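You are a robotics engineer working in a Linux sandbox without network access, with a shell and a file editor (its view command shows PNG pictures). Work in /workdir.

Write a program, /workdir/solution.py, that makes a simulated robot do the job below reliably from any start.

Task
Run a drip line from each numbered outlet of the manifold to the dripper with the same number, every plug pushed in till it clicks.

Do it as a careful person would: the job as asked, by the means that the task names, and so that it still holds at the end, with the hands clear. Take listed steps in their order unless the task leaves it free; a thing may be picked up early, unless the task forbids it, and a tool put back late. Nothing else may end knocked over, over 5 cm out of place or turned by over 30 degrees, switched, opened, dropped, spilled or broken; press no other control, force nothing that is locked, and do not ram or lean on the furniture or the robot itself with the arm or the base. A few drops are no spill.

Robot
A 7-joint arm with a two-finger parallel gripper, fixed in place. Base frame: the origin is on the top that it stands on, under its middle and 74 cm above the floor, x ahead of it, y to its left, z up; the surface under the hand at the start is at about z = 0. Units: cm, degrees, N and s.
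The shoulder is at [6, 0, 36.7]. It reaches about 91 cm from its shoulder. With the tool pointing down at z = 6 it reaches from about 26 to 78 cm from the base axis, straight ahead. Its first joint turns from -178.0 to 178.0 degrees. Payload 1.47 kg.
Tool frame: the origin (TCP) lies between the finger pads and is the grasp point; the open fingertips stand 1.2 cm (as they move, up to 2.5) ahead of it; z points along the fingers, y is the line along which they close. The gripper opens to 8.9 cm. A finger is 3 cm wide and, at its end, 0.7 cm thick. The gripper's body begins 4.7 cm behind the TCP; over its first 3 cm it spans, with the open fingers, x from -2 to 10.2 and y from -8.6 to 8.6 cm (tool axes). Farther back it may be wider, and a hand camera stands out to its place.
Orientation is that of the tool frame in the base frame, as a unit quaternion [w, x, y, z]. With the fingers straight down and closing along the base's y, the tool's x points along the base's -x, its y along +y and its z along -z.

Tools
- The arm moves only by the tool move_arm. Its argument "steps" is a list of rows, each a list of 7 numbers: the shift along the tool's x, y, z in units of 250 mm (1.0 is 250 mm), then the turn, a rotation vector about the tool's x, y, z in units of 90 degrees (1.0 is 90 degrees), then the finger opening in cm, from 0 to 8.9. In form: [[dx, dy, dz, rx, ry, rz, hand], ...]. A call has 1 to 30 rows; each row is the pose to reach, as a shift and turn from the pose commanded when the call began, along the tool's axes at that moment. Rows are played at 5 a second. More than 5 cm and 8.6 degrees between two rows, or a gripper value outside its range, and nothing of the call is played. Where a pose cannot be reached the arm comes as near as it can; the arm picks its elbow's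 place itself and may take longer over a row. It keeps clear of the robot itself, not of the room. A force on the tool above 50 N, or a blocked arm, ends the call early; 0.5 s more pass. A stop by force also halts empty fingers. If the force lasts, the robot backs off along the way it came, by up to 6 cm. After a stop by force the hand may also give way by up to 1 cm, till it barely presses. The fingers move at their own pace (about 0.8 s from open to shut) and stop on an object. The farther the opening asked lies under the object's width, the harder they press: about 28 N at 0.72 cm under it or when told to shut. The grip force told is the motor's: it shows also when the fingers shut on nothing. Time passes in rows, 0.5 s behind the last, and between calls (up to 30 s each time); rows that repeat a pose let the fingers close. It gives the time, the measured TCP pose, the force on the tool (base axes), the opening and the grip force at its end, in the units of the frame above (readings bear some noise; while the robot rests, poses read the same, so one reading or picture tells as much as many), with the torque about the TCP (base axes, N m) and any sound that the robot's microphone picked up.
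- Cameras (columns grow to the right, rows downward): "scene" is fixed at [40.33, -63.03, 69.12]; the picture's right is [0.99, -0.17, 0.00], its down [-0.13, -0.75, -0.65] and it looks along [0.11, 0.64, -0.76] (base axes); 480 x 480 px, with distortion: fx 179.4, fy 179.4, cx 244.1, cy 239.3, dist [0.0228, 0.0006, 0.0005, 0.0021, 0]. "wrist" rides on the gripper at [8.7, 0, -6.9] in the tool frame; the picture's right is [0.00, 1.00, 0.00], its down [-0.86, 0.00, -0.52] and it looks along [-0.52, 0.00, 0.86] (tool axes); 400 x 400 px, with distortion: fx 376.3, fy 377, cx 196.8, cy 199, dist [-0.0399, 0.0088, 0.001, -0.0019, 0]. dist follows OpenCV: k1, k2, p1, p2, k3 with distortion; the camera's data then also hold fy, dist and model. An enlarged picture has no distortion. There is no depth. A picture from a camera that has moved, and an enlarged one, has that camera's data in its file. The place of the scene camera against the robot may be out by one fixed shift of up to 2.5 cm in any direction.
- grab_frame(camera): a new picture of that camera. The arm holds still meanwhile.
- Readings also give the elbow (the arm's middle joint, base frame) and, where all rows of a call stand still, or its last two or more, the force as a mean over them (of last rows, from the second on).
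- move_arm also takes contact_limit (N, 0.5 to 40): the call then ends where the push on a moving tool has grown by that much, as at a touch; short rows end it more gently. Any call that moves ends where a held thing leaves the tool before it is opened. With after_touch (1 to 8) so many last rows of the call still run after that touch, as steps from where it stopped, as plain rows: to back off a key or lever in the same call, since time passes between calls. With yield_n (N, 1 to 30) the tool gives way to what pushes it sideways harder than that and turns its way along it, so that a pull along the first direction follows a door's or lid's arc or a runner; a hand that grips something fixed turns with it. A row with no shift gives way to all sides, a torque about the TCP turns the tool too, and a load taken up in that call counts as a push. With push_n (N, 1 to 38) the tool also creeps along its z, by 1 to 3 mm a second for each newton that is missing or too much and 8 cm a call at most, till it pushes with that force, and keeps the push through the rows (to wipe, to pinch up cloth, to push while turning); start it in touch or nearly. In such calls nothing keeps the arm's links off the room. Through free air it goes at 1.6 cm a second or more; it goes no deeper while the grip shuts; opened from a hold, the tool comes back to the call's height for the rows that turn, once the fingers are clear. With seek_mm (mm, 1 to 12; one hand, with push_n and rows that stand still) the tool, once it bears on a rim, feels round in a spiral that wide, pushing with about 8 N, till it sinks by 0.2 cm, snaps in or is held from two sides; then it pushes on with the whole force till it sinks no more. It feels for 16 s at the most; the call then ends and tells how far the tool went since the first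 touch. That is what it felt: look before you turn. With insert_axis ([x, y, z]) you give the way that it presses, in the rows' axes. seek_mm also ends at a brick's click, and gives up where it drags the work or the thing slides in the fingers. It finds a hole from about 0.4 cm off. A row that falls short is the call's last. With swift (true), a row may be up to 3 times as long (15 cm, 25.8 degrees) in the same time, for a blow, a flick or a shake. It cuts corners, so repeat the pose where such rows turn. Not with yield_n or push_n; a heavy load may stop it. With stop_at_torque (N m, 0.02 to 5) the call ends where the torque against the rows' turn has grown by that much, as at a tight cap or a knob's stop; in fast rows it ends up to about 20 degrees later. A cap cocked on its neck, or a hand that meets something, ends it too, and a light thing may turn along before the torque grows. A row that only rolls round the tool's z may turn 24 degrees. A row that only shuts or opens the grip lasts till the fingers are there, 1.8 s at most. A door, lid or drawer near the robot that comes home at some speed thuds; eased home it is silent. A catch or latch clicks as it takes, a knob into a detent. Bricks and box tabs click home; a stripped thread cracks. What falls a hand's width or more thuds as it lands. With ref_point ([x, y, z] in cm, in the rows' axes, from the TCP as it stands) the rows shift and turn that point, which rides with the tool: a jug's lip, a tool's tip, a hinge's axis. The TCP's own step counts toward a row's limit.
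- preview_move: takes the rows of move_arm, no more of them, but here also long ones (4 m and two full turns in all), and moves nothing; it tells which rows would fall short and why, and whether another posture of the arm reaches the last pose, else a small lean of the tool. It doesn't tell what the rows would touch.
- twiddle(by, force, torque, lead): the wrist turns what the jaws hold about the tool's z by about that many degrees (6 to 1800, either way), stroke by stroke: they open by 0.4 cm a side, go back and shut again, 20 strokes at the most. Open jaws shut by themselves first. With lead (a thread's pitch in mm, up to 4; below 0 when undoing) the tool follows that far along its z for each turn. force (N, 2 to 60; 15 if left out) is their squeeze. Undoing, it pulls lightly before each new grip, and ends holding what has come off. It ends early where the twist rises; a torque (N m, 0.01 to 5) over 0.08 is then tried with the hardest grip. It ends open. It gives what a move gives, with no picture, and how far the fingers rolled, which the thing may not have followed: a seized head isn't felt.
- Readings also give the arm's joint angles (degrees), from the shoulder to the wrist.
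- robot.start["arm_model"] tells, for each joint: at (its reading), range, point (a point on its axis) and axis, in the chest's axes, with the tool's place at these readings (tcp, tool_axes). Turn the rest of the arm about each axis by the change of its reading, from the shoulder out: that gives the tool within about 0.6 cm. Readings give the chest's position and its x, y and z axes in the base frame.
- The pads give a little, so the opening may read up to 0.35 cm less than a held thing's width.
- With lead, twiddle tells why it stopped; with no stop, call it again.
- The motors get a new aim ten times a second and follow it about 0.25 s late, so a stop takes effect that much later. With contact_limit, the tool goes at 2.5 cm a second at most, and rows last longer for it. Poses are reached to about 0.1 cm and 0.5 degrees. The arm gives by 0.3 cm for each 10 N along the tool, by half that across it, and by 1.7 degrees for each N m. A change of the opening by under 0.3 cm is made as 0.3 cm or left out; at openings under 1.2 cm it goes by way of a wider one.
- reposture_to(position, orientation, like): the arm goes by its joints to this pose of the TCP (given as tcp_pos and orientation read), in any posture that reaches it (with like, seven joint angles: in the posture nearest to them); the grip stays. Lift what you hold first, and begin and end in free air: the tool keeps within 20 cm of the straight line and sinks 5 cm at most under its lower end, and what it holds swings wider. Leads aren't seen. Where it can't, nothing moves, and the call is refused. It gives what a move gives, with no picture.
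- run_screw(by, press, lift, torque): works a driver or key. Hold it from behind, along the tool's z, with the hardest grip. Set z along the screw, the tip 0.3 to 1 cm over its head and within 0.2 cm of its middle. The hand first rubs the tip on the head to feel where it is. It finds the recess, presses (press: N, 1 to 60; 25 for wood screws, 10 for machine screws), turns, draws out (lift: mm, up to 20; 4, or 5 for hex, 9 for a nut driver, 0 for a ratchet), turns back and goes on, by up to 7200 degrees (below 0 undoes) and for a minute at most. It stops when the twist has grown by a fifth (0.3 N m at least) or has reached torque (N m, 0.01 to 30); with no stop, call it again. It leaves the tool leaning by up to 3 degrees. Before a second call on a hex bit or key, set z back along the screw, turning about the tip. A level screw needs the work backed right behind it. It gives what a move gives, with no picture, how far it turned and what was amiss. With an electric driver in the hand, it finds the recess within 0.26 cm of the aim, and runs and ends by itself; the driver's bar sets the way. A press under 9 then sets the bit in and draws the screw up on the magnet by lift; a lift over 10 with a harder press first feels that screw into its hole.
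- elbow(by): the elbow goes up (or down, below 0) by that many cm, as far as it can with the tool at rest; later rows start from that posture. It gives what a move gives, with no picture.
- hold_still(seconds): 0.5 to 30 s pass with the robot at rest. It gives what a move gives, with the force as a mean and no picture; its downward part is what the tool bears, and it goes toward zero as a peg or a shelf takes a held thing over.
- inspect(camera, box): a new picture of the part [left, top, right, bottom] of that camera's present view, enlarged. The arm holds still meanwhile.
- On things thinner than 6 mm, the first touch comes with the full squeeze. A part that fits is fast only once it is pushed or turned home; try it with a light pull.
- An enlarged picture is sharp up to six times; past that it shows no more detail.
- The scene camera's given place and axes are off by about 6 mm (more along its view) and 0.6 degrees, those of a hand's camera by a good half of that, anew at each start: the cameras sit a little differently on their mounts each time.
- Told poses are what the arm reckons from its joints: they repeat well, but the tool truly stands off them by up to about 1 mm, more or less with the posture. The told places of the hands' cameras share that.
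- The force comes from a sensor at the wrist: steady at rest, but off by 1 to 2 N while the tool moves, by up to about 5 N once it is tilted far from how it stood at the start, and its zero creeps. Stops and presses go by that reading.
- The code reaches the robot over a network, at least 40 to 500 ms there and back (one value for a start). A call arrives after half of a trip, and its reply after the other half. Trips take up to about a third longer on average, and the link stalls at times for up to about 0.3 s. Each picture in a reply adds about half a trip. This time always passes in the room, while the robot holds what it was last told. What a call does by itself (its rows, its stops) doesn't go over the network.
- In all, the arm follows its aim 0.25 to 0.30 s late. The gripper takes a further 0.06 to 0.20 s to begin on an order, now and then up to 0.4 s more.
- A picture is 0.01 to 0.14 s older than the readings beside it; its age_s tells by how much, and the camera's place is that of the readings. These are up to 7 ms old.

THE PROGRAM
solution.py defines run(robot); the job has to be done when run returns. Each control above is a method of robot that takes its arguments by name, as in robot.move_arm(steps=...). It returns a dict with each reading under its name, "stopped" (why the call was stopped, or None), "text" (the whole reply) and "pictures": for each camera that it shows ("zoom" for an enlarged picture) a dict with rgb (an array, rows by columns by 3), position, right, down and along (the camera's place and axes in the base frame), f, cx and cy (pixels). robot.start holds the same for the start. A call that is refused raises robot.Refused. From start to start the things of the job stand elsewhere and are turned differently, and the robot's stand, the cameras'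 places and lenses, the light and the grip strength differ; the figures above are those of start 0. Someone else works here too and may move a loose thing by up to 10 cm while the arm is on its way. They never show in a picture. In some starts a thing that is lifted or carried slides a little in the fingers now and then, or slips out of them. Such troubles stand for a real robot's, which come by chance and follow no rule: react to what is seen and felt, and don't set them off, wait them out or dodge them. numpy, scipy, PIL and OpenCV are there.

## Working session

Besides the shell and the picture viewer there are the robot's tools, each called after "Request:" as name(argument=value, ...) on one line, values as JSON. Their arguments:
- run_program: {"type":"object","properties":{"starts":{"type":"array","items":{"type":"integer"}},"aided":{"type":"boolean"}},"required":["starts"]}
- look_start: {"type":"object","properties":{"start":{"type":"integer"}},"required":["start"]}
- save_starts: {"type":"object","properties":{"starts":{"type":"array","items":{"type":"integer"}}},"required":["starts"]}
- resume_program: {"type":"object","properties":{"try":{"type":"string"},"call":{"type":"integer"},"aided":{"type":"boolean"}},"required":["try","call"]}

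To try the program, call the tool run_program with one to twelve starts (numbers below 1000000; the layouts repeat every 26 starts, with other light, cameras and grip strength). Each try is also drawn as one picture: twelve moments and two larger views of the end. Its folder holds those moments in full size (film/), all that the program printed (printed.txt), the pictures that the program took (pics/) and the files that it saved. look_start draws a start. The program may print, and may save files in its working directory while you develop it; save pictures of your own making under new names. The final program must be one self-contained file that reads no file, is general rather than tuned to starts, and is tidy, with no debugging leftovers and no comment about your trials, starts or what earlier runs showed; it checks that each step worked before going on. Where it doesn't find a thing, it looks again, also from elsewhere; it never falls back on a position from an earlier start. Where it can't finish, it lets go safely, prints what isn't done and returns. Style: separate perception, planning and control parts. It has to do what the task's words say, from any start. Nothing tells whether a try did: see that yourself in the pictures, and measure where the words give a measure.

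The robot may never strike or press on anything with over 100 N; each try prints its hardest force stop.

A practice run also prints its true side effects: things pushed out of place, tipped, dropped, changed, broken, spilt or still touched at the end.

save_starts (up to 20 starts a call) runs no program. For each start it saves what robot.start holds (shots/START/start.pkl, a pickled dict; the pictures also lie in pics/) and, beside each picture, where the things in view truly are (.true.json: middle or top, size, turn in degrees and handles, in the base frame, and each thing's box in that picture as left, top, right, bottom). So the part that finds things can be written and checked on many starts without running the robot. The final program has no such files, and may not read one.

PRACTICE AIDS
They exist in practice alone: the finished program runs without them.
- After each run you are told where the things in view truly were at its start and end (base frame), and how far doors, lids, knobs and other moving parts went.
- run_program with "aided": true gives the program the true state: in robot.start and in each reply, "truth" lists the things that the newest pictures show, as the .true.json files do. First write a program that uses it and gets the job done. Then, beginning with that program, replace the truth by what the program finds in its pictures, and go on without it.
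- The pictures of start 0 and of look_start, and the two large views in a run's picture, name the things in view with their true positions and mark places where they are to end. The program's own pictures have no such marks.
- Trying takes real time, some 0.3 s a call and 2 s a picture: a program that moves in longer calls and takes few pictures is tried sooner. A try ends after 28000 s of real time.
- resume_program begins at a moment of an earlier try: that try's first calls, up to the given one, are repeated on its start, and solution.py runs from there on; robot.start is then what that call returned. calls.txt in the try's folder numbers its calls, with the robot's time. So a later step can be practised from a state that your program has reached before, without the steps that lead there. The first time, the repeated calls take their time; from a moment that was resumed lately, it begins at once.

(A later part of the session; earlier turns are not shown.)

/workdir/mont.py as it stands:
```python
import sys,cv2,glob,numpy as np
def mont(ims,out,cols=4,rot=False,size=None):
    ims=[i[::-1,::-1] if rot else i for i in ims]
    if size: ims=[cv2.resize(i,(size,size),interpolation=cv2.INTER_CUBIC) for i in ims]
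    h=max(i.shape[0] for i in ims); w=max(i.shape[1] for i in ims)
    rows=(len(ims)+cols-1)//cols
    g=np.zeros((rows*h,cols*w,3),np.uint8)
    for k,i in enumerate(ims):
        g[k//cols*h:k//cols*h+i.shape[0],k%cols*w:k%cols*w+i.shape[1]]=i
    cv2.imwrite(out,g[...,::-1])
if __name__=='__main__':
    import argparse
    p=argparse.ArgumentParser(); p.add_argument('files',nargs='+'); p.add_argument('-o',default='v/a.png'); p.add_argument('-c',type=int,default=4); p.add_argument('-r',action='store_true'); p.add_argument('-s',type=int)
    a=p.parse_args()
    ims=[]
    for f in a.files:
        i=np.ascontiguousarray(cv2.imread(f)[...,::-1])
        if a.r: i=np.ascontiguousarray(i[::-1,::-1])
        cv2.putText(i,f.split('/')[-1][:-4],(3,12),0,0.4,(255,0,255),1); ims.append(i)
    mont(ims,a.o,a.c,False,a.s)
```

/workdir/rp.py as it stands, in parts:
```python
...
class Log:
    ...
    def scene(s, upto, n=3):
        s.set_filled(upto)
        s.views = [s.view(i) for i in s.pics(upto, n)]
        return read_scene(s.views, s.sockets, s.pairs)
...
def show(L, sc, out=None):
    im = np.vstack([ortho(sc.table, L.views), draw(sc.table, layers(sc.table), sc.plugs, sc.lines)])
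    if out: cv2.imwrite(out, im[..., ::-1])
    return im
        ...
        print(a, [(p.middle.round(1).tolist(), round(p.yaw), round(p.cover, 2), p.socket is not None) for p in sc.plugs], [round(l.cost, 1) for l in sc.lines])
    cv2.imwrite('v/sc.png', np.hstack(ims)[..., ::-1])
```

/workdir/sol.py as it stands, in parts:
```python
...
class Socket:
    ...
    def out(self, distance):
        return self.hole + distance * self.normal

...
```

Request:
run_program(starts=[1,4,9,14,0,2,5,7], aided=true)

```text
start 1: the program ran to its end; ended at 948 s after 465 calls; force stops 0; side effects: none; picture: runs/016_start1/film.png
truly, at the start (base frame, cm): drip line middle [53.7, -45.3, 0.3]; drip line plug middle [42.0, -45.3, 0.7], turned 78.0 degrees; drip line plug middle [43.1, -40.4, 0.7], turned 78.0 degrees; drip line middle [44.3, -35.3, 0.3]; drip line plug middle [35.3, -43.0, 0.7], turned 115.0 degrees; drip line plug middle [33.2, -38.4, 0.7], turned 115.0 degrees; drip line middle [48.6, -19.4, 0.3]; drip line plug middle [39.6, -27.0, 0.7], turned 118.0 degrees; drip line plug middle [37.3, -22.6, 0.7], turned 118.0 degrees; drip line middle [42.8, -0.9, 0.3]; drip line plug middle [32.1, -2.4, 0.7], turned 83.0 degrees; drip line plug middle [32.6, 2.6, 0.7], turned 84.0 degrees; drip line middle [60.8, -1.7, 0.3]; drip line plug middle [49.5, 1.3, 0.7], turned 63.0 degrees; drip line plug middle [51.7, 5.7, 0.7], turned 63.0 degrees
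truly, at the end (base frame, cm): drip line middle [41.9, -35.7, 2.9]; drip line plug middle [32.8, -49.9, 4.5], turned 93.0 degrees; drip line plug middle [32.8, -24.6, 4.4], turned 91.0 degrees; drip line middle [41.7, -29.1, 2.6]; drip line plug middle [32.8, -40.0, 4.5], turned 91.0 degrees; drip line plug middle [32.7, -15.5, 4.5], turned 87.0 degrees; drip line middle [42.0, 2.6, 3.5]; drip line plug middle [32.7, -10.8, 4.5], turned 91.0 degrees; drip line plug middle [32.7, 16.0, 4.5], turned 89.0 degrees; drip line middle [41.5, -5.6, 3.1]; drip line plug middle [32.9, -19.9, 4.5], turned 93.0 degrees; drip line plug middle [32.7, 8.0, 4.5], turned 89.0 degrees; drip line middle [41.0, -15.4, 4.2]; drip line plug middle [32.8, -29.1, 4.5], turned 92.0 degrees; drip line plug middle [32.7, 0.0, 4.5], turned 88.0 degrees
done 5 setbacks 3 drags 6

start 4: the program ran to its end; ended at 804 s after 455 calls; force stops 0; side effects: none; picture: runs/016_start4/film.png
truly, at the start (base frame, cm): drip line middle [57.6, -5.2, 0.3]; drip line plug middle [46.0, -6.7, 0.7], turned 85.0 degrees; drip line plug middle [46.5, -1.7, 0.7], turned 85.0 degrees; drip line middle [55.5, 6.5, 0.3]; drip line plug middle [43.8, 7.2, 0.7], turned 74.0 degrees; drip line plug middle [45.2, 12.0, 0.7], turned 74.0 degrees; drip line middle [45.5, 26.1, 0.3]; drip line plug middle [33.9, 27.7, 0.7], turned 70.0 degrees; drip line plug middle [35.6, 32.4, 0.7], turned 70.0 degrees; drip line middle [47.4, 45.4, 0.3]; drip line plug middle [37.2, 40.4, 0.7], turned 111.0 degrees; drip line plug middle [35.4, 45.1, 0.7], turned 111.0 degrees; drip line middle [59.5, 52.3, 0.3]; drip line plug middle [48.0, 50.4, 0.7], turned 87.0 degrees; drip line plug middle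 [48.2, 55.4, 0.7], turned 87.0 degrees
truly, at the end (base frame, cm): drip line middle [41.9, 9.3, 2.8]; drip line plug middle [32.7, -4.9, 4.5], turned 93.0 degrees; drip line plug middle [32.7, 20.4, 4.4], turned 91.0 degrees; drip line middle [41.6, 15.7, 2.7]; drip line plug middle [32.7, 5.0, 4.5], turned 91.0 degrees; drip line plug middle [32.7, 29.6, 4.5], turned 88.0 degrees; drip line middle [54.8, 14.6, 0.3]; drip line plug middle [45.4, 22.0, 0.7], turned 42.0 degrees; drip line plug middle [48.7, 23.9, 0.7], turned 48.0 degrees; drip line middle [41.5, 30.0, 3.8]; drip line plug middle [32.9, 15.9, 4.5], turned 93.0 degrees; drip line plug middle [32.7, 44.9, 4.5], turned 88.0 degrees; drip line middle [41.7, 38.9, 3.7]; drip line plug middle [32.7, 25.0, 4.5], turned 91.0 degrees; drip line plug middle [32.7, 53.0, 4.5], turned 89.0 degrees
done 4 setbacks 10 drags 5

start 9: the program ran to its end; ended at 867 s after 419 calls; force stops 0; side effects: none; picture: runs/016_start9/film.png
truly, at the start (base frame, cm): drip line middle [51.5, 4.4, 0.3]; drip line plug middle [39.8, 4.5, 0.7], turned 77.0 degrees; drip line plug middle [40.9, 9.4, 0.7], turned 77.0 degrees; drip line middle [47.5, 15.5, 0.3]; drip line plug middle [36.7, 19.8, 0.7], turned 56.0 degrees; drip line plug middle [39.5, 24.0, 0.7], turned 56.0 degrees; drip line middle [46.7, 34.6, 0.3]; drip line plug middle [35.6, 30.7, 0.7], turned 97.0 degrees; drip line plug middle [35.0, 35.7, 0.7], turned 97.0 degrees; drip line middle [55.3, 52.9, 0.5]; drip line plug middle [44.7, 47.0, 0.7], turned 108.0 degrees; drip line plug middle [43.6, 54.0, 0.8], turned 97.0 degrees; drip line middle [45.7, 53.6, 0.3]; drip line plug middle [34.3, 50.7, 0.7], turned 92.0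 degrees; drip line plug middle [34.2, 55.7, 0.7], turned 93.0 degrees
truly, at the end (base frame, cm): drip line middle [42.0, 19.2, 2.8]; drip line plug middle [32.7, 30.4, 4.4], turned 91.0 degrees; drip line middle [41.6, 25.6, 2.6]; drip line plug middle [32.7, 39.5, 4.5], turned 87.0 degrees; drip line middle [40.5, 55.0, 4.0]; drip line plug middle [32.7, 44.2, 4.5], turned 90.0 degrees; drip line plug middle [32.7, 70.9, 4.5], turned 87.0 degrees; drip line middle [40.5, 42.5, 4.0]; drip line plug middle [32.8, 55.0, 4.4], turned 91.0 degrees; drip line middle [40.8, 49.0, 3.9]; drip line plug middle [32.7, 35.1, 4.5], turned 92.0 degrees; drip line plug middle [32.7, 63.1, 4.5], turned 92.0 degrees
done 5 setbacks 2 drags 4

start 14: the program ran to its end; ended at 970 s after 530 calls; force stops 0; side effects: none; picture: runs/016_start14/film.png
truly, at the start (base frame, cm): drip line middle [51.2, -38.8, 0.9]; drip line plug middle [50.7, -52.1, 0.7], turned 163.0 degrees; drip line plug middle [39.0, -43.8, 0.8], turned 129.0 degrees; drip line middle [53.7, -36.6, 0.3]; drip line plug middle [41.8, -37.2, 0.7], turned 78.0 degrees; drip line plug middle [43.5, -30.1, 0.7], turned 70.0 degrees; drip line middle [55.2, -20.7, 0.3]; drip line plug middle [43.9, -23.7, 0.7], turned 92.0 degrees; drip line plug middle [43.6, -18.7, 0.7], turned 92.0 degrees; drip line middle [46.6, -14.3, 0.3]; drip line plug middle [34.5, -14.8, 0.7], turned 68.0 degrees; drip line plug middle [36.4, -10.2, 0.7], turned 68.0 degrees; drip line middle [54.5, 2.4, 0.3]; drip line plug middle [42.8, 3.3, 0.7], turned 73.0 degrees; drip line plug middle [44.2, 8.1, 0.7], turned 73.0 degrees
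truly, at the end (base frame, cm): drip line middle [42.4, -37.2, 3.1]; drip line plug middle [32.7, -49.9, 4.5], turned 92.0 degrees; drip line plug middle [32.7, -24.7, 4.5], turned 88.0 degrees; drip line middle [39.8, -28.7, 2.7]; drip line plug middle [32.8, -39.9, 4.5], turned 93.0 degrees; drip line plug middle [37.8, -17.0, 3.6], turned 164.0 degrees; drip line middle [41.2, -14.4, 2.7]; drip line plug middle [32.7, -29.1, 4.5], turned 93.0 degrees; drip line plug middle [32.7, 0.0, 4.4], turned 89.0 degrees; drip line middle [43.9, 0.5, 2.8]; drip line plug middle [39.8, -13.4, 1.0], turned 11.0 degrees; drip line plug middle [32.7, 8.0, 4.5], turned 89.0 degrees; drip line middle [54.6, 2.8, 0.3]; drip line plug middle [43.6, 5.5, 0.7], turned 67.0 degrees; drip line plug middle [44.2, 8.1, 0.7], turned 73.0 degrees
done 2 setbacks 8 drags 5

start 0: the program ran to its end; ended at 708 s after 399 calls; force stops 0; side effects: none; picture: runs/016_start0/film.png
truly, at the start (base frame, cm): drip line middle [50.3, -34.2, 0.8]; drip line plug middle [42.8, -43.4, 0.8], turned 130.0 degrees; drip line plug middle [39.3, -38.8, 0.8], turned 123.0 degrees; drip line middle [49.8, -31.3, 0.5]; drip line plug middle [37.6, -30.6, 0.7], turned 72.0 degrees; drip line plug middle [42.2, -21.1, 0.7], turned 49.0 degrees; drip line middle [49.2, -6.7, 0.3]; drip line plug middle [40.6, -14.6, 0.7], turned 120.0 degrees; drip line plug middle [38.1, -10.3, 0.7], turned 120.0 degrees; drip line middle [44.6, 6.5, 0.4]; drip line plug middle [36.7, -1.1, 0.7], turned 120.0 degrees; drip line middle [62.1, 13.9, 0.3]; drip line plug middle [51.4, 9.0, 0.7], turned 103.0 degrees; drip line plug middle [50.3, 13.8, 0.7], turned 103.0 degrees
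truly, at the end (base frame, cm): drip line middle [42.3, -32.2, 2.9]; drip line plug middle [32.7, -44.9, 4.5], turned 92.0 degrees; drip line plug middle [32.7, -19.7, 4.5], turned 87.0 degrees; drip line middle [42.4, -21.5, 3.0]; drip line plug middle [32.8, -34.9, 4.5], turned 92.0 degrees; drip line plug middle [32.8, -10.5, 4.5], turned 88.0 degrees; drip line middle [38.2, 0.3, 3.3]; drip line plug middle [32.8, -14.9, 4.5], turned 93.0 degrees; drip line plug middle [32.7, 13.0, 4.5], turned 90.0 degrees; drip line middle [41.3, -9.8, 4.0]; drip line plug middle [32.7, -24.1, 4.5], turned 92.0 degrees; drip line plug middle [32.7, 5.0, 4.5], turned 88.0 degrees; drip line middle [62.1, 13.8, 0.3]; drip line plug middle [51.7, 7.8, 0.7], turned 108.0 degrees; drip line plug middle [50.3, 13.8, 0.7], turned 103.0 degrees
done 4 setbacks 11 drags 2

start 2: the program ran to its end; ended at 861 s after 485 calls; force stops 0; side effects: none; picture: runs/016_start2/film.png
truly, at the start (base frame, cm): drip line middle [56.3, 2.9, 0.4]; drip line plug middle [45.5, -1.4, 0.9], turned 99.0 degrees; drip line plug middle [44.6, 3.2, 0.7], turned 101.0 degrees; drip line middle [43.0, -2.8, 0.3]; drip line plug middle [31.4, -1.5, 0.7], turned 71.0 degrees; drip line plug middle [33.0, 3.3, 0.7], turned 71.0 degrees; drip line middle [48.4, 15.7, 0.3]; drip line plug middle [37.4, 11.7, 0.7], turned 98.0 degrees; drip line plug middle [36.7, 16.7, 0.7], turned 98.0 degrees; drip line middle [53.8, 32.4, 0.3]; drip line plug middle [42.2, 33.8, 0.7], turned 71.0 degrees; drip line plug middle [43.8, 38.5, 0.7], turned 71.0 degrees; drip line middle [54.1, 55.7, 0.3]; drip line plug middle [44.5, 49.0, 0.7], turned 113.0 degrees; drip line plug middle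 [42.6, 53.6, 0.7], turned 113.0 degrees
truly, at the end (base frame, cm): drip line middle [41.9, 9.3, 2.9]; drip line plug middle [32.7, -4.9, 4.5], turned 92.0 degrees; drip line plug middle [32.8, 20.5, 4.4], turned 91.0 degrees; drip line middle [41.4, 30.6, 3.3]; drip line plug middle [32.8, 15.9, 4.5], turned 93.0 degrees; drip line plug middle [32.8, 44.9, 4.5], turned 87.0 degrees; drip line middle [41.6, 15.6, 2.7]; drip line plug middle [32.7, 5.0, 4.5], turned 90.0 degrees; drip line plug middle [32.7, 29.5, 4.5], turned 87.0 degrees; drip line middle [41.2, 40.4, 3.8]; drip line plug middle [32.7, 25.1, 4.5], turned 93.0 degrees; drip line plug middle [32.7, 53.0, 4.5], turned 88.0 degrees; drip line middle [42.0, 47.5, 3.5]; drip line plug middle [32.7, 34.3, 4.5], turned 91.0 degrees; drip line plug middle [32.7, 61.0, 4.5], turned 89.0 degrees
done 5 setbacks 5 drags 3

start 5: the program ran to its end; ended at 922 s after 491 calls; force stops 0; side effects: none; picture: runs/016_start5/film.png
truly, at the start (base frame, cm): drip line middle [43.8, -2.2, 0.3]; drip line plug middle [33.1, 2.6, 0.7], turned 53.0 degrees; drip line plug middle [36.1, 6.6, 0.7], turned 53.0 degrees; drip line middle [49.4, 30.2, 0.3]; drip line plug middle [39.8, 23.5, 0.7], turned 112.0 degrees; drip line plug middle [37.9, 28.1, 0.7], turned 112.0 degrees; drip line middle [47.7, 40.4, 0.3]; drip line plug middle [38.1, 34.0, 0.7], turned 109.0 degrees; drip line plug middle [35.9, 38.7, 0.7], turned 110.0 degrees; drip line middle [54.2, 46.0, 0.6]; drip line plug middle [42.7, 44.9, 0.8], turned 85.0 degrees; drip line plug middle [42.9, 48.1, 0.7], turned 91.0 degrees; drip line middle [54.7, 58.2, 0.3]; drip line plug middle [43.0, 57.2, 0.7], turned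 82.0 degrees; drip line plug middle [43.7, 62.2, 0.7], turned 82.0 degrees
truly, at the end (base frame, cm): drip line middle [42.3, 17.7, 2.5]; drip line plug middle [32.8, 5.1, 4.5], turned 92.0 degrees; drip line plug middle [32.7, 30.3, 4.5], turned 88.0 degrees; drip line middle [38.5, 58.7, 3.9]; drip line plug middle [32.7, 44.3, 4.5], turned 93.0 degrees; drip line plug middle [32.7, 71.0, 4.5], turned 88.0 degrees; drip line middle [42.2, 28.1, 2.6]; drip line plug middle [32.8, 15.1, 4.5], turned 93.0 degrees; drip line plug middle [32.7, 39.5, 4.5], turned 88.0 degrees; drip line middle [41.3, 40.3, 3.0]; drip line plug middle [32.7, 25.9, 4.5], turned 92.0 degrees; drip line plug middle [32.7, 54.9, 4.5], turned 87.0 degrees; drip line middle [41.5, 48.9, 2.7]; drip line plug middle [32.7, 35.1, 4.5], turned 92.0 degrees; drip line plug middle [32.7, 63.0, 4.5], turned 89.0 degrees
done 5 setbacks 4 drags 5

start 7: the program ran to its end; ended at 757 s after 429 calls; force stops 0; side effects: none; picture: runs/016_start7/film.png
truly, at the start (base frame, cm): drip line middle [51.7, -60.7, 0.3]; drip line plug middle [40.0, -60.8, 0.7], turned 78.0 degrees; drip line plug middle [41.0, -55.9, 0.7], turned 78.0 degrees; drip line middle [55.6, -39.8, 0.3]; drip line plug middle [44.9, -35.0, 0.7], turned 54.0 degrees; drip line plug middle [47.9, -31.0, 0.7], turned 54.0 degrees; drip line middle [47.9, -19.3, 0.3]; drip line plug middle [38.6, -26.3, 0.7], turned 115.0 degrees; drip line plug middle [36.8, -22.6, 0.7], turned 119.0 degrees; drip line middle [49.7, -14.6, 0.6]; drip line plug middle [37.9, -13.6, 0.8], turned 73.0 degrees; drip line plug middle [39.8, -8.1, 0.7], turned 70.0 degrees; drip line middle [63.0, -6.6, 0.3];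 drip line plug middle [51.9, -2.9, 0.7], turned 59.0 degrees; drip line plug middle [54.5, 1.4, 0.7], turned 59.0 degrees
truly, at the end (base frame, cm): drip line middle [42.2, -42.3, 2.4]; drip line plug middle [32.7, -29.6, 4.4], turned 88.0 degrees; drip line middle [42.4, -32.6, 2.6]; drip line plug middle [32.7, -44.9, 4.5], turned 92.0 degrees; drip line plug middle [32.7, -20.4, 4.5], turned 89.0 degrees; drip line middle [41.9, -2.7, 2.8]; drip line plug middle [32.7, -15.8, 4.5], turned 91.0 degrees; drip line plug middle [32.7, 10.9, 4.5], turned 88.0 degrees; drip line middle [41.5, -19.6, 3.0]; drip line plug middle [32.9, -5.1, 4.5], turned 87.0 degrees; drip line middle [41.7, -11.1, 3.0]; drip line plug middle [32.7, -24.9, 4.5], turned 92.0 degrees; drip line plug middle [32.8, 2.9, 4.5], turned 88.0 degrees
done 5 setbacks 2 drags 3
```

```bash
cd /workdir; cat > so.sh <<'EOF'
#!/bin/bash
# compact view of out.txt
sed -e 's/array(//g; s/np.float64(//g; s/)//g; s/  */ /g; s/stopped in row/row/; s/the force on the tool changed.*as as/F/; s/: the force on the tool chang[a-z ]*/ /' runs/$1/out.txt | grep -v "is done" | cut -c1-${2:-150}
EOF
chmod +x so.sh; ./so.sh 016_start4 | tail -n +44; echo; ./so.sh 016_start0 | tail -n +44
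```

```text
 [188] heard snap [8.5, 0.5, -3.8]
 [191] seat_depth 1.36
 [199] read_scene ('t=323', 10, [6.0, 9.8, 2.7, 7.9, 6.0], [4.7, 4.7, 2.8, 11.1, 11.1]
 [205] read_scene ('t=332', 10, [7.4, 8.9, 0.4, 5.9, 4.9], [5.4, 5.4, 5.4, 10.4, 10.4]
 [205] plan_drag Drag(place=[43.58, 29.42], yaw=-39.73830305959456, move=[ 4.89, -1.02], turn=0.0, lift=6.0, cost=18.300000000000004
 [207] tube_grasp ([42.87, 29.82, 2.59], 0.44000000000000006
 [207] plan_drag Drag(place=[52.98, 19.19], yaw=-92.26018780738144, move=[ 2.36, -4.41], turn=0.0, lift=6.0, cost=22.35
 [209] tube_grasp ([52.8 , 18.4 , 2.59], 0.0
 [212] take ([52.8 , 18.4 , 2.59], 1.6, 0.0, 'short', 0.0, 0.48
 [213] STOP row 3 [54.13, 15.61, 8.23] [-3.6, 1.2, -0.3]
Setback: the carry ended early (row 3: Fked; the commanded pose now lies on the row's line, as far along as the tool got.
 [223] read_scene ('t=370', 10, [6.0, 6.6, 2.3, 5.5, 6.4], [7.6, 7.6, 11.5, 13.0, 13.0]
 [225] find_again ([41.55, 31.22], -49, 0.93, [ 0.06, -0.14]
 [227] STOP row 14: the force on the tool chan [42.21, 30.49, 3.02] [-0.5, 0.1, 1.1]
 [228] take ([42.21, 30.46, 2.7 ], 2.3, 0.67, 'short', 0.32, 1.29
 [230] measure_hold ([-1. , 0.01, 2.29], [-0. , 0.01, -0.03], 1.9
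 [230] find_hole ('red', [31.56, 45.11, 4.57], [ 0. , -0.07, 0. ]
 [235] tip_miss 0.08
 [245] heard snap [21.8, 0.4, -0.7]
 [248] seat_depth 1.23
 [256] read_scene ('t=430', 10, [5.3, 7.7, 2.4, 6.6, 3.7], [8.0, 8.0, 6.7, 6.7, 12.6, 12.6]
 [258] find_again ([48.16, 50.55], -3, 0.91, [ 0.06, -0.13]
 [261] take ([49.16, 50.5 , 2.7 ], 2.3, 0.0, 'short', 0.0, 1.2
 [263] measure_hold ([-1.09, 0.01, 1.92], [-0.09, 0.01, -0.08], 0.3
 [263] find_hole ('blue', [31.58, 25.11, 4.55], [ 0.01, -0.07, -0.02]
 [267] tip_miss 0.07
 [274] heard snap [16.7, -1.6, -2.6]
 [277] seat_depth 1.18
 [285] read_scene ('t=488', 10, [5.8, 9.0, 2.5, 8.0], [8.5, 8.5, 0.0, 1.8, 0.0, 6.0, 6.0]
 [291] read_scene ('t=500', 10, [7.1, 6.5, 12.6, 0.2, 7.4], [10.0, 10.0, 4.4, 4.4, 4.4, 6.4, 6.4]
 [291] plan_drag Drag(place=[42.32, 28.05], yaw=-34.23186079635284, move=[ 3.82, -3.23], turn=0.0, lift=6.0, cost=7.26
 [293] tube_grasp ([42.24, 27.92, 2.59], 0.0
 [296] take ([42.24, 27.92, 2.59], 1.6, 0.0, 'short', 0.0, 0.48
 [297] STOP row 4 [44.41, 26.21, 8.54] [-3.0, 3.7, -1.6]
Setback: the carry ended early (row 4: Fked; the commanded pose now lies on the row's line, as far along as the tool got.
 [301] STOP row 3: the arm was blocked; the co [39.86, 23.31, 14.73] [-4.8, -0.3, -7.3]
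Setback: the arm was stopped in free air.
 [308] read_scene ('t=533', 10, [5.9, 9.0, 4.1, 10.5], [8.0, 8.0, 0.0, 7.2, 7.2, 4.2, 4.2]
 [314] read_scene ('t=544', 10, [6.6, 9.0, 12.7, 2.6, 3.8], [13.1, 13.1, 10.1, 8.3, 8.3, 10.5, 10.5]
 [316] find_again ([41.67, 39.48], -55, 0.93, [ 0.02, -0.12]
 [318] STOP row 14: the force on the tool chan [42.21, 38.93, 3.15] [-1.0, 1.1, 2.3]
Setback: the fingers closed to 0.36 cm, which isn't what was to be taken.
 [320] STOP row 1: the held thing left the too [42.44, 38.91, 3.67] [-0.4, 0.5, 0.5]
 [329] read_scene ('t=572', 10, [5.9, 9.5, 4.0, 9.9], [7.6, 7.6, 0.0, 7.3, 7.3, 4.9, 4.9]
 [335] read_scene ('t=583', 10, [6.4, 10.4, 13.5, 3.6, 4.4], [11.1, 11.1, 6.2, 5.8, 5.8, 7.6, 7.6]
 [337] find_again ([41.85, 39.56], -55, 0.93, [ 0.04, -0.12]
 [339] STOP row 14: the force on the tool chan [42.43, 38.99, 3.19] [-1.5, 1.2, 2.3]
Setback: the fingers closed to 0.75 cm, which isn't what was to be taken.
 [341] STOP row 1 [42.77, 39.0, 3.65] [-0.6, -1.3, 9.3]
 [350] read_scene ('t=609', 10, [6.6, 10.6, 4.8, 9.8], [9.1, 9.1, 0.0, 7.8, 7.8, 6.0, 6.0]
 [356] read_scene ('t=620', 10, [7.2, 9.1, 11.9, 3.1, 4.1], [11.3, 11.3, 10.0, 8.7, 8.7, 10.0, 10.0]
 [356] plan_drag Drag(place=[48.56, 30.72], yaw=-46.326441652984315, move=[ 4.32, -2.52], turn=0.0, lift=1.0, cost=5.6
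 [358] tube_grasp ([48.56, 30.72, 2.59], 0.0
 [362] take ([48.56, 30.72, 2.59], 1.6, 0.0, 'short', 0.0, 0.51
 [373] read_scene ('t=651', 10, [6.7, 8.8, 4.3, 8.0], [9.6, 9.6, 0.0, 10.3, 10.3, 6.2, 6.2]
 [379] read_scene ('t=663', 10, [8.9, 10.3, 7.4, 3.2, 5.9], [6.7, 6.7, 8.0, 10.3, 10.3, 9.1, 9.1]
 [381] find_again ([50.55, 39.18], -85, 0.89, [-0. , -0.12]
 [384] take ([50.64, 38.18, 2.7 ], 2.3, 0.0, 'short', 0.0, 1.41
 [386] measure_hold ([-1.02, -0. , 1.98], [-0.02, -0. , -0.02], -0.4
 [386] find_hole ('blue', [31.55, 53.1 , 4.57], [ 0. , -0.05, 0. ]
 [390] tip_miss 0.08
 [400] heard snap [19.7, 1.0, -2.0]
 [403] seat_depth 1.17
 [411] read_scene ('t=722', 10, [5.3, 7.9, 7.8, 3.5, 4.6], [8.7, 8.7, 14.5, 14.5, 11.8, 11.8, 12.1, 12.1]
 [413] find_again None
Setback: the plug isn't where it was.
 [419] read_scene ('t=737', 10, [5.5, 7.9, 7.2, 4.3, 4.4], [8.6, 8.6, 14.3, 14.3, 10.5, 10.5, 11.7, 11.7]
 [421] find_again None
Setback: the plug isn't where it was.
 [427] read_scene ('t=751', 10, [6.1, 7.5, 8.3, 3.7, 5.1], [7.9, 7.9, 12.8, 12.8, 9.9, 9.9, 10.9, 10.9]
 [427] plan_drag Drag(place=[47.36, 24.54], yaw=-36.16477944542949, move=[ 9.39, -7.47], turn=0.0, lift=1.0, cost=6.3
 [429] tube_grasp ([47.36, 24.54, 2.59], 0.0
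 [432] take ([47.36, 24.54, 2.59], 1.6, 0.0, 'short', 0.0, 0.51
 [443] read_scene ('t=785', 10, [5.1, 5.4, 7.1, 1.9], [10.7, 10.7, 11.3, 11.3, 10.7, 10.7, 15.2, 15.2]
Setback: no line was found to go on with.
 [449] read_scene ('t=794', 10, [5.1, 6.3, 7.6, 1.7], [10.2, 10.2, 9.8, 9.8, 10.2, 10.2, 13.7, 13.7]
Setback: no line was found to go on with.
 [455] read_scene ('t=804', 10, [4.9, 6.3, 7.7, 1.9], [10.3, 10.3, 10.3, 10.3, 10.3, 10.3, 14.8, 14.8]
Setback: no line was found to go on with.
The line with the green number is NOT done.
NOT done: no last look showed all lines in place.
cpu 131 calls 456

 [172] heard snap [15.9, -0.3, -3.4]
 [175] seat_depth 1.11
 [183] read_scene ('t=299', 10, [7.9, 4.1, 7.4, 4.0], [6.1, 8.0, 8.0, 14.6, 14.6]
 [183] plan_drag Drag(place=[ 48.44, -13.21], yaw=-30.40047664161739, move=[ 4.27, -14.38], turn=0.0, lift=1.0, cost=8.25
 [185] tube_grasp ([ 49.05, -13.75, 2.59], 0.0
 [188] take ([ 49.05, -13.75, 2.59], 1.6, 0.0, 'short', 0.0, 0.48
 [199] read_scene ('t=329', 10, [4.6, 5.0, 4.2, 3.9], [13.9, 13.9, 13.9, 16.0, 16.0]
 [201] find_again ([ 44.46, -15.47], -59, 0.77, [ 0.05, -0.26]
 [205] take ([ 44.98, -16.32, 2.7 ], 2.3, 0.66, 'short', 0.0, 1.29
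 [206] STOP row 7 [42.43, -9.23, 9.8] [-0.4, -4.4, -2.1]
 [206] resting_place [42.64 -3.23]
 [207] STOP row 3 [43.01, -9.04, 9.75] [-0.8, -5.4, -2.2]
 [208] STOP row 14: the force on the tool chan [43.05, -8.98, 3.28] [-2.6, -2.7, 1.8]
Setback: the carry ended early (row 7: Fked; the commanded pose now lies on the row's line, as far along as the tool got.
 [217] read_scene ('t=368', 10, [7.3, 4.0, 7.8, 4.7], [2.0, 8.8, 8.8, 13.4, 13.4]
 [223] read_scene ('t=379', 10, [6.7, 4.4, 8.4, 7.3, 5.2], [1.8, 7.0, 7.0, 13.2, 13.2]
 [229] read_scene ('t=392', 10, [9.8, 6.6, 4.7], [1.6, 2.2, 2.2, 0.0, 0.0]
 [231] find_again ([42.28, -8.45], -69, 0.79, [ 0.32, -0.29]
 [233] STOP row 14: the force on the tool chan [42.4, -9.42, 3.39] [-2.0, 0.6, 3.6]
Setback: the fingers met something on their way down.
 [241] read_scene ('t=414', 10, [7.0, 4.0, 4.7], [2.1, 6.3, 6.3, 0.0, 0.0]
 [247] read_scene ('t=424', 10, [6.8, 4.0, 10.5, 4.9, 8.4], [2.4, 7.7, 7.7, 10.7, 10.7]
 [253] read_scene ('t=435', 10, [10.2, 5.6, 5.0], [0.3, 2.3, 2.3, 0.0, 0.0]
 [255] find_again ([42.12, -8.39], -71, 0.76, [0.19, 0.21]
 [257] STOP row 14: the force on the tool chan [42.26, -9.31, 3.28] [-1.6, 0.5, 4.0]
 [258] take ([42.45, -9.34, 2.7 ], 2.3, 1.15, 'short', 0.58, 1.24
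 [260] measure_hold ([-1.05, 0.03, 2.02], [-0.05, 0.03, -0.56], -2.6
 [260] find_hole ('red', [31.6 , 5.01, 4.59], [-0. , -0.02, -0. ]
 [265] tip_miss 0.08
 [272] heard snap [13.4, -2.5, -2.8]
 [275] seat_depth 1.18
 [283] read_scene ('t=490', 10, [9.0, 4.1, 6.5], [10.6, 10.6, 10.6, 10.6, 4.8, 4.8]
Setback: no line was found to go on with.
 [289] read_scene ('t=501', 10, [9.1, 3.8, 6.4], [9.6, 9.6, 9.6, 9.6, 6.0, 6.0]
Setback: no line was found to go on with.
 [295] read_scene ('t=512', 10, [8.5, 3.7, 7.0], [10.4, 10.4, 10.4, 10.4, 4.8, 4.8]
Setback: no line was found to go on with.
 [301] read_scene ('t=522', 10, [8.0, 3.1, 5.9, 4.2], [11.3, 11.3, 11.3, 11.3, 16.2, 16.2]
 [303] find_again ([ 40.49, -14.6 ], 31, 0.91, [-0.06, 0.03]
 [306] take ([ 41.34, -14.09, 2.7 ], 2.3, 0.0, 'short', 0.0, 1.2
 [308] measure_hold ([-1.06, 0.02, 1.96], [-0.06, 0.02, -0.04], -0.3
 [308] find_hole ('blue', [ 31.64, -15.05, 4.59], [ 0. , -0.07, 0. ]
 [313] tip_miss 0.09
 [318] heard snap [13.7, 0.2, -2.2]
 [321] seat_depth 1.25
 [329] read_scene ('t=568', 10, [6.8, 3.8, 5.3, 5.3], [10.7, 10.7, 10.7, 10.7, 5.0, 5.0, 5.0]
 [329] plan_drag Drag(place=[46.04, -9.44], yaw=-0.06627952061109997, move=[14.92, -1.59], turn=0.0, lift=1.0, cost=7.35
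 [331] tube_grasp ([46.84, -9.45, 2.59], 0.0
 [334] take ([46.84, -9.45, 2.59], 1.6, 0.0, 'short', 0.0, 0.53
 [335] STOP row 5 [57.59, -10.78, 3.38] [-3.7, -0.4, -0.2]
Setback: the carry ended early (row 5: Fked; the commanded pose now lies on the row's line, as far along as the tool got.
 [344] read_scene ('t=600', 10, [6.6, 4.1, 10.5, 6.6], [10.8, 10.8, 10.8, 10.8, 12.5, 13.0, 13.0]
 [346] find_again ([ 47.6 , -25.15], 78, 0.91, [-0.17, 0.08]
 [349] take ([ 47.8 , -24.17, 2.7 ], 2.3, 1.27, 'short', 0.28, 1.29
 [351] measure_hold ([-0.97, 0.03, 2.21], [ 0.03, 0.03, -0.07], 4.8
 [351] find_hole ('blue', [31.58, 12.98, 4.59], [ 0. , -0.05, -0. ]
 [356] tip_miss 0.09
 [364] heard snap [18.8, -1.7, -2.9]
 [367] seat_depth 0.88
 [375] read_scene ('t=665', 10, [7.1, 3.5, 12.8, 5.6], [10.9, 10.9, 10.9, 10.9, 9.0, 9.0, 13.8, 13.8]
Setback: no line was found to go on with.
 [381] read_scene ('t=676', 10, [6.9, 4.1, 12.5, 5.0], [10.9, 10.9, 10.9, 10.9, 9.7, 9.7, 14.4, 14.4]
Setback: no line was found to go on with.
 [387] read_scene ('t=686', 10, [6.7, 3.0, 12.8, 4.8], [11.1, 11.1, 11.1, 11.1, 8.9, 8.9, 15.1, 15.1]
Setback: no line was found to go on with.
 [393] read_scene ('t=697', 10, [6.5, 3.7, 12.1, 5.4], [11.0, 11.0, 11.0, 11.0, 9.6, 9.6, 14.4, 14.4]
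Setback: no line was found to go on with.
 [399] read_scene ('t=707', 10, [7.3, 3.7, 12.6, 5.0], [10.3, 10.3, 10.3, 10.3, 9.3, 9.3, 14.0, 14.0]
Setback: no line was found to go on with.
The line with the green number is NOT done.
NOT done: no last look showed all lines in place.
cpu 117 calls 400
```

```bash
cd /workdir && ./so.sh 016_start14 | tail -n +18; grep -h "Setback\|REFUSED" runs/016_*/out.txt | cut -c1-70 | sort | uniq -c
```

```text
 [87] seat_depth 1.23
 [95] read_scene ('t=151', 10, [6.5, 2.8, 4.5, 5.0, 3.5], [16.9, 16.9]
 [97] find_again ([ 41.95, -37.18], -11, 0.91, [0.07, 0.2 ]
 [100] take ([ 42.93, -37.38, 2.7 ], 2.3, 0.0, 'short', 0.0, 1.22
 [102] measure_hold ([-1.1 , 0.01, 1.94], [-0.1 , 0.01, -0.06], -0.2
 [102] find_hole ('white', [ 31.59, -39.89, 4.64], [ 0. , -0.02, 0. ]
 [107] tip_miss 0.08
 [114] heard snap [15.8, 0.4, -1.9]
 [117] seat_depth 1.16
 [125] read_scene ('t=202', 10, [3.7, 6.3, 4.6, 2.7, 5.0], [11.2, 11.2, 11.2]
 [127] find_again ([ 38.33, -27.24], -38, 0.92, [-0.13, 0.19]
 [129] STOP row 14: the force on the tool chan [39.17, -27.82, 3.46] [-0.8, 0.7, 4.0]
Setback: the fingers met something on their way down.
 [137] read_scene ('t=223', 10, [3.7, 5.3, 4.3, 5.5, 3.0], [11.7, 11.7, 11.7]
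 [139] find_again ([ 38.07, -27.34], -38, 0.91, [-0.09, 0.09]
 [141] STOP row 14: the force on the tool chan [38.77, -27.97, 3.44] [-1.0, 0.3, 4.4]
Setback: the fingers met something on their way down.
 [149] read_scene ('t=245', 10, [4.0, 6.3, 5.3, 4.4, 3.0], [12.0, 12.0, 12.0]
 [149] plan_drag Drag(place=[ 50.65, -35.56], yaw=-28.02172754715561, move=[ 5.4 , -4.46], turn=0.0, lift=1.0, cost=7.199999999999999
 [151] tube_grasp ([ 50.65, -35.56, 2.59], 0.0
 [154] take ([ 50.65, -35.56, 2.59], 1.6, 0.0, 'short', 0.0, 0.53
 [165] read_scene ('t=276', 10, [6.4, 6.7, 4.5, 5.5, 3.3], [8.7, 8.7, 8.7]
 [167] find_again ([ 38.53, -49.31], 38, 0.66, [0.21, 0.3 ]
 [167] plan_drag Drag(place=[ 49.43, -39.98], yaw=36.2545524974565, move=[ 4.91, -0.92], turn=0.0, lift=1.0, cost=11.450000000000001
 [169] tube_grasp ([ 49.61, -40.23, 2.59], 0.0
 [172] take ([ 49.61, -40.23, 2.59], 1.6, 0.0, 'short', 0.0, 0.49
 [182] read_scene ('t=308', 10, [8.3, 8.5, 6.1, 5.0, 3.2], [10.4, 10.4, 10.4]
 [185] find_again ([ 43.05, -52.06], 57, 0.9, [0.1 , 0.32]
 [188] take ([ 43.59, -51.22, 2.7 ], 2.3, 0.0, 'short', 0.0, 1.25
 [190] measure_hold ([-1.29, 0.01, 1.92], [-0.29, 0.01, -0.08], -0.7
 [190] find_hole ('white', [ 31.58, -15.37, 4.62], [ 0.01, -0.1 , -0.02]
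 [195] tip_miss 0.32
 [195] measure_hold ([-0.89, 0.01, 1.64], [ 0.11, 0.01, -0.36], -0.9
 [199] tip_miss 0.08
 [205] heard snap [15.7, 1.1, -2.8]
 [208] seat_depth 1.16
 [216] read_scene ('t=379', 10, [8.4, 4.4, 3.0, 5.3], [0.0, 0.0, 15.3, 15.3]
 [222] read_scene ('t=391', 10, [7.8, 4.4, 6.9, 3.2], [0.0, 0.0, 17.9, 17.9]
 [228] read_scene ('t=402', 10, [10.7, 4.9, 6.1, 2.8], [0.0, 0.0, 11.7, 11.7]
 [230] find_again ([ 44.02, -23.59], 2, 0.79, [0.05, 0.08]
 [233] take ([ 45.22, -23.55, 2.7 ], 2.3, 0.0, 'short', 0.0, 1.22
 [235] measure_hold ([-1.27, 0.01, 1.94], [-0.07, 0.01, -0.06], 0.0
 [235] find_hole ('red', [ 31.59, -29.09, 4.62], [ 0.01, -0.02, -0.02]
 [240] tip_miss 0.06
 [247] heard snap [18.3, 1.3, -2.9]
 [250] seat_depth 1.14
 [258] read_scene ('t=457', 10, [7.6, 8.6, 3.1, 7.6], [6.3, 0.0, 0.0, 6.3, 6.3]
 [264] read_scene ('t=468', 10, [6.2, 8.0, 7.5, 3.3], [4.5, 0.0, 0.0, 4.5, 4.5]
 [270] read_scene ('t=481', 9, [13.9, 13.5, 10.6, 3.1], [4.1, 0.0, 7.1, 4.1, 4.1]
 [270] plan_drag Drag(place=[ 42.16, -20.38], yaw=-29.7216498719377, move=[ 5.99, -3.63], turn=0.0, lift=1.0, cost=2.95
 [272] tube_grasp ([ 42.85, -20.78, 2.59], 0.0
 [276] take ([ 42.85, -20.78, 2.59], 1.6, 0.0, 'short', 0.0, 0.49
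 [287] read_scene ('t=515', 10, [7.7, 9.5, 3.0, 7.3], [11.7, 0.0, 0.0, 11.7, 11.7]
 [293] read_scene ('t=525', 10, [5.8, 9.7, 6.7, 3.1], [9.7, 0.0, 0.0, 9.7, 9.7]
 [299] read_scene ('t=536', 9, [12.2, 12.2, 11.6, 2.9], [9.4, 0.0, 12.3, 8.7, 8.7]
 [301] find_again ([ 44.2 , -18.55], -59, 0.92, [-0.03, -0.17]
 [304] STOP row 14: the force on the tool chan [44.81, -19.36, 3.1] [-0.7, 0.3, 1.6]
 [305] take ([ 44.71, -19.41, 2.7 ], 2.3, 0.42, 'short', 0.4, 1.29
 [307] measure_hold ([-1.1 , 0. , 2.33], [-0.1 , 0. , -0.07], -0.7
 [307] find_hole ('red', [31.57, 0.08, 4.62], [ 0.01, -0.02, -0.02]
 [312] tip_miss 0.06
 [317] heard snap [9.1, -1.0, -0.9]
 [320] seat_depth 1.21
 [328] read_scene ('t=594', 10, [12.0, 11.4, 7.8, 5.8, 3.5], [5.3, 5.3, 2.6, 2.6, 10.1, 10.1]
 [330] find_again ([ 36.45, -10.29], -22, 0.91, [ 0.05, -0.14]
 [334] take ([ 37.38, -10.66, 2.7 ], 2.3, 0.0, 'short', 0.0, 1.22
 [336] measure_hold ([-1.01, 0.01, 1.98], [-0.01, 0.01, -0.02], 0.4
 [336] find_hole ('blue', [31.56, 8.09, 4.62], [ 0.01, 0. , -0.02]
 [341] tip_miss 0.06
 [349] heard snap [19.6, 0.8, 1.0]
 [352] seat_depth 1.14
 [360] read_scene ('t=656', 9, [11.4, 15.4, 8.2, 3.1], [5.1, 5.1, 2.2, 0.0, 2.2, 6.0, 6.0]
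 [366] read_scene ('t=667', 9, [11.6, 14.8, 9.3, 3.3], [7.0, 7.0, 3.3, 0.0, 3.3, 12.5, 12.5]
 [372] read_scene ('t=677', 10, [13.8, 14.1, 11.3, 3.4], [0.5, 0.5, 0.9, 0.0, 0.0, 6.1, 6.1]
 [384] heard pop [0.2, -0.3, -0.2]
 [398] read_scene ('t=726', 9, [11.8, 9.1, 3.1], [6.2, 6.2, 0.0, 0.0, 6.2, 6.2]
 [404] read_scene ('t=736', 9, [11.6, 9.2, 3.3], [10.6, 10.6, 0.0, 0.0, 10.6, 10.6]
 [410] read_scene ('t=748', 10, [10.3, 12.6, 3.0], [1.6, 1.6, 0.0, 0.0, 6.2, 6.2]
Setback: no line was found to go on with.
 [416] read_scene ('t=760', 9, [12.2, 9.4, 2.8], [5.4, 5.4, 0.0, 0.0, 5.4, 5.4]
 [422] read_scene ('t=771', 9, [12.0, 9.2, 3.4], [9.8, 9.8, 0.0, 0.0, 9.8, 9.8]
 [428] read_scene ('t=782', 10, [10.9, 13.8, 3.1], [2.5, 2.5, 0.0, 0.0, 5.4, 5.4]
Setback: no line was found to go on with.
 [434] read_scene ('t=793', 9, [13.0, 9.6, 3.5], [4.9, 4.9, 0.0, 0.0, 4.9, 4.9]
 [440] read_scene ('t=804', 9, [12.5, 9.3, 2.9], [7.8, 7.8, 0.0, 0.0, 7.8, 7.8]
 [446] read_scene ('t=814', 10, [10.3, 12.1, 2.8], [1.8, 1.8, 0.0, 0.0, 6.3, 6.3]
Setback: no line was found to go on with.
 [452] read_scene ('t=824', 10, [13.4, 9.5, 3.0], [4.2, 4.2, 0.0, 0.0, 4.2, 4.2]
 [458] read_scene ('t=835', 10, [12.0, 9.2, 9.6, 3.2], [6.7, 6.7, 7.8, 0.0, 12.1, 12.1]
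 [464] read_scene ('t=844', 10, [11.0, 13.5, 3.2], [1.5, 1.5, 0.0, 0.0, 5.7, 5.7]
 [464] plan_drag Drag(place=[ 38.04, -15.04], yaw=54.677304529888524, move=[ 6.65, 13.44], turn=0.0, lift=6.0, cost=11.95
 [466] tube_grasp ([ 38.38, -14.3 , 2.59], 0.30000000000000004
 [466] plan_drag Drag(place=[ 39.24, -13.14], yaw=56.17833331867209, move=[ 6.65, 13.44], turn=0.0, lift=6.0, cost=14.23
 [468] tube_grasp ([ 39.12, -13.06, 2.59], 0.0
 [471] take ([ 39.12, -13.06, 2.59], 1.6, 0.0, 'short', 0.0, 0.49
 [482] read_scene ('t=885', 10, [10.0, 3.5], [0.0, 0.0, 0.0, 0.0, 3.0, 3.0]
 [488] read_scene ('t=896', 10, [13.5, 9.0, 3.2], [0.7, 0.7, 0.0, 0.0, 8.1, 8.1]
 [494] read_scene ('t=906', 10, [15.9, 13.1, 3.3], [0.0, 2.5, 0.0, 0.0, 3.6, 3.6]
Setback: no line was found to go on with.
 [500] read_scene ('t=916', 10, [14.2, 9.8, 3.4], [1.6, 1.6, 0.0, 0.0, 5.0, 5.0]
 [506] read_scene ('t=926', 10, [14.2, 8.1, 3.8], [1.2, 1.2, 0.0, 0.0, 9.4, 9.4]
 [512] read_scene ('t=938', 10, [16.4, 12.0, 3.2], [0.0, 2.0, 0.0, 0.0, 5.6, 5.6]
Setback: no line was found to go on with.
 [518] read_scene ('t=947', 10, [9.5, 3.3], [0.0, 0.0, 0.0, 0.0, 3.6, 3.6]
 [524] read_scene ('t=958', 10, [14.9, 8.5, 3.2], [0.0, 0.2, 0.0, 0.0, 7.8, 7.8]
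 [530] read_scene ('t=969', 10, [16.8, 13.0, 3.3], [0.0, 2.2, 0.0, 0.0, 5.7, 5.7]
Setback: no line was found to go on with.
The line with the blue number is NOT done.
The line with the green number is NOT done.
The line with the white number is NOT done.
NOT done: no last look showed all lines in place.
cpu 184 calls 531
      1    [119] REFUSED reposture_to it found no way there; nothing moved
      1    [153] REFUSED reposture_to it found no way there; nothing moved
     17 Setback: no line was found to go on with.
      2 Setback: the arm was stopped in free air.
      1 Setback: the carry ended early (stopped in row 2: the force on the too
      1 Setback: the carry ended early (stopped in row 3: the force on the too
      2 Setback: the carry ended early (stopped in row 4: the force on the too
      2 Setback: the carry ended early (stopped in row 5: the force on the too
      3 Setback: the carry ended early (stopped in row 6: the force on the too
      1 Setback: the carry ended early (stopped in row 7: the force on the too
      1 Setback: the fingers closed to 0.36 cm, which isn't what was to be tak
      1 Setback: the fingers closed to 0.75 cm, which isn't what was to be tak
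     10 Setback: the fingers met something on their way down.
      2 Setback: the plug doesn't sit well in the fingers.
      2 Setback: the plug isn't where it was.
```

```bash
cd /workdir && cat > rs.py <<'EOF'
from rp import *
ims=[]
for a in sys.argv[1:]:
    d,i=a.split(':'); L=Log(d); sc=L.scene(int(i)); im=show(L,sc)[:, 110:-110]; h=len(im)//2
    ims.append(np.hstack([im[:h-60],im[h:-60]]))
    print(a, [(p.middle.round(1).tolist(), round(p.yaw), round(p.cover, 2), int(p.socket is not None)) for p in sc.plugs], [(sc.plugs.index(l.ends[0]),sc.plugs.index(l.ends[1]),round(l.cost, 1)) for l in sc.lines])
w=min(i.shape[1] for i in ims)
cv2.imwrite('v/sc.png', np.vstack([i[:,:w] for i in ims])[..., ::-1])
EOF
python3 rs.py 016_start4:443 016_start0:283 016_start0:375 016_start14:216
```

```text
016_start4:443 [([31.2, -7.5], 3, 0.91, 1), ([31.2, 20.0], 2, 0.93, 1), ([31.3, 25.0], 1, 0.93, 1), ([31.2, 55.3], 1, 0.93, 1), ([31.3, 15.0], 5, 0.91, 1), ([31.2, 46.6], -2, 0.94, 1), ([31.2, 3.2], 2, 0.93, 1), ([31.2, 29.9], -1, 0.92, 1), ([45.5, 22.2], -48, 0.91, 0), ([48.9, 24.0], 138, 0.85, 0)] [(0, 1, 5.9), (3, 2, 5.2), (5, 4, 7.7), (6, 7, 2.1)]
016_start0:283 [([31.3, -25.2], 2, 0.91, 1), ([31.2, 6.5], 0, 0.93, 1), ([31.5, -47.7], 6, 0.92, 1), ([31.3, -20.3], -1, 0.91, 1), ([31.4, -36.9], 6, 0.93, 1), ([31.4, -10.3], 0, 0.93, 1), ([50.5, 14.2], 13, 0.93, 0), ([51.9, 8.1], 19, 0.93, 0), ([40.6, -14.6], 30, 0.91, 0), ([39.3, -9.4], -156, 0.65, 0)] [(0, 1, 8.9), (2, 3, 4.0), (5, 4, 6.2)]
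016_start0:375 [([31.3, -25.3], 4, 0.91, 1), ([31.2, 6.5], -1, 0.93, 1), ([31.5, -47.8], 6, 0.91, 1), ([31.3, -20.4], 1, 0.91, 1), ([31.4, -15.1], 5, 0.9, 1), ([31.2, 15.2], 0, 0.93, 1), ([31.5, -37.0], 5, 0.93, 1), ([31.3, -10.3], -2, 0.92, 1), ([50.5, 14.2], 13, 0.93, 0), ([52.0, 8.2], 19, 0.91, 0)] [(1, 0, 7.3), (2, 3, 3.8), (5, 4, 12.5), (7, 6, 5.4)]
016_start14:216 [([31.2, -41.9], 1, 0.93, 1), ([31.3, -15.3], 1, 0.93, 1), ([31.2, -52.9], 2, 0.91, 1), ([31.3, -25.3], -1, 0.91, 1), ([43.7, -18.7], 2, 0.93, 0), ([42.9, 3.4], -17, 0.9, 0), ([36.5, -10.2], -22, 0.88, 0), ([44.4, 8.2], -18, 0.88, 0), ([44.0, -23.7], 2, 0.86, 0), ([34.7, -14.8], -24, 0.59, 0)] [(2, 3, 8.5), (4, 8, 4.2), (5, 7, 3.2), (6, 9, 4.9)]
```

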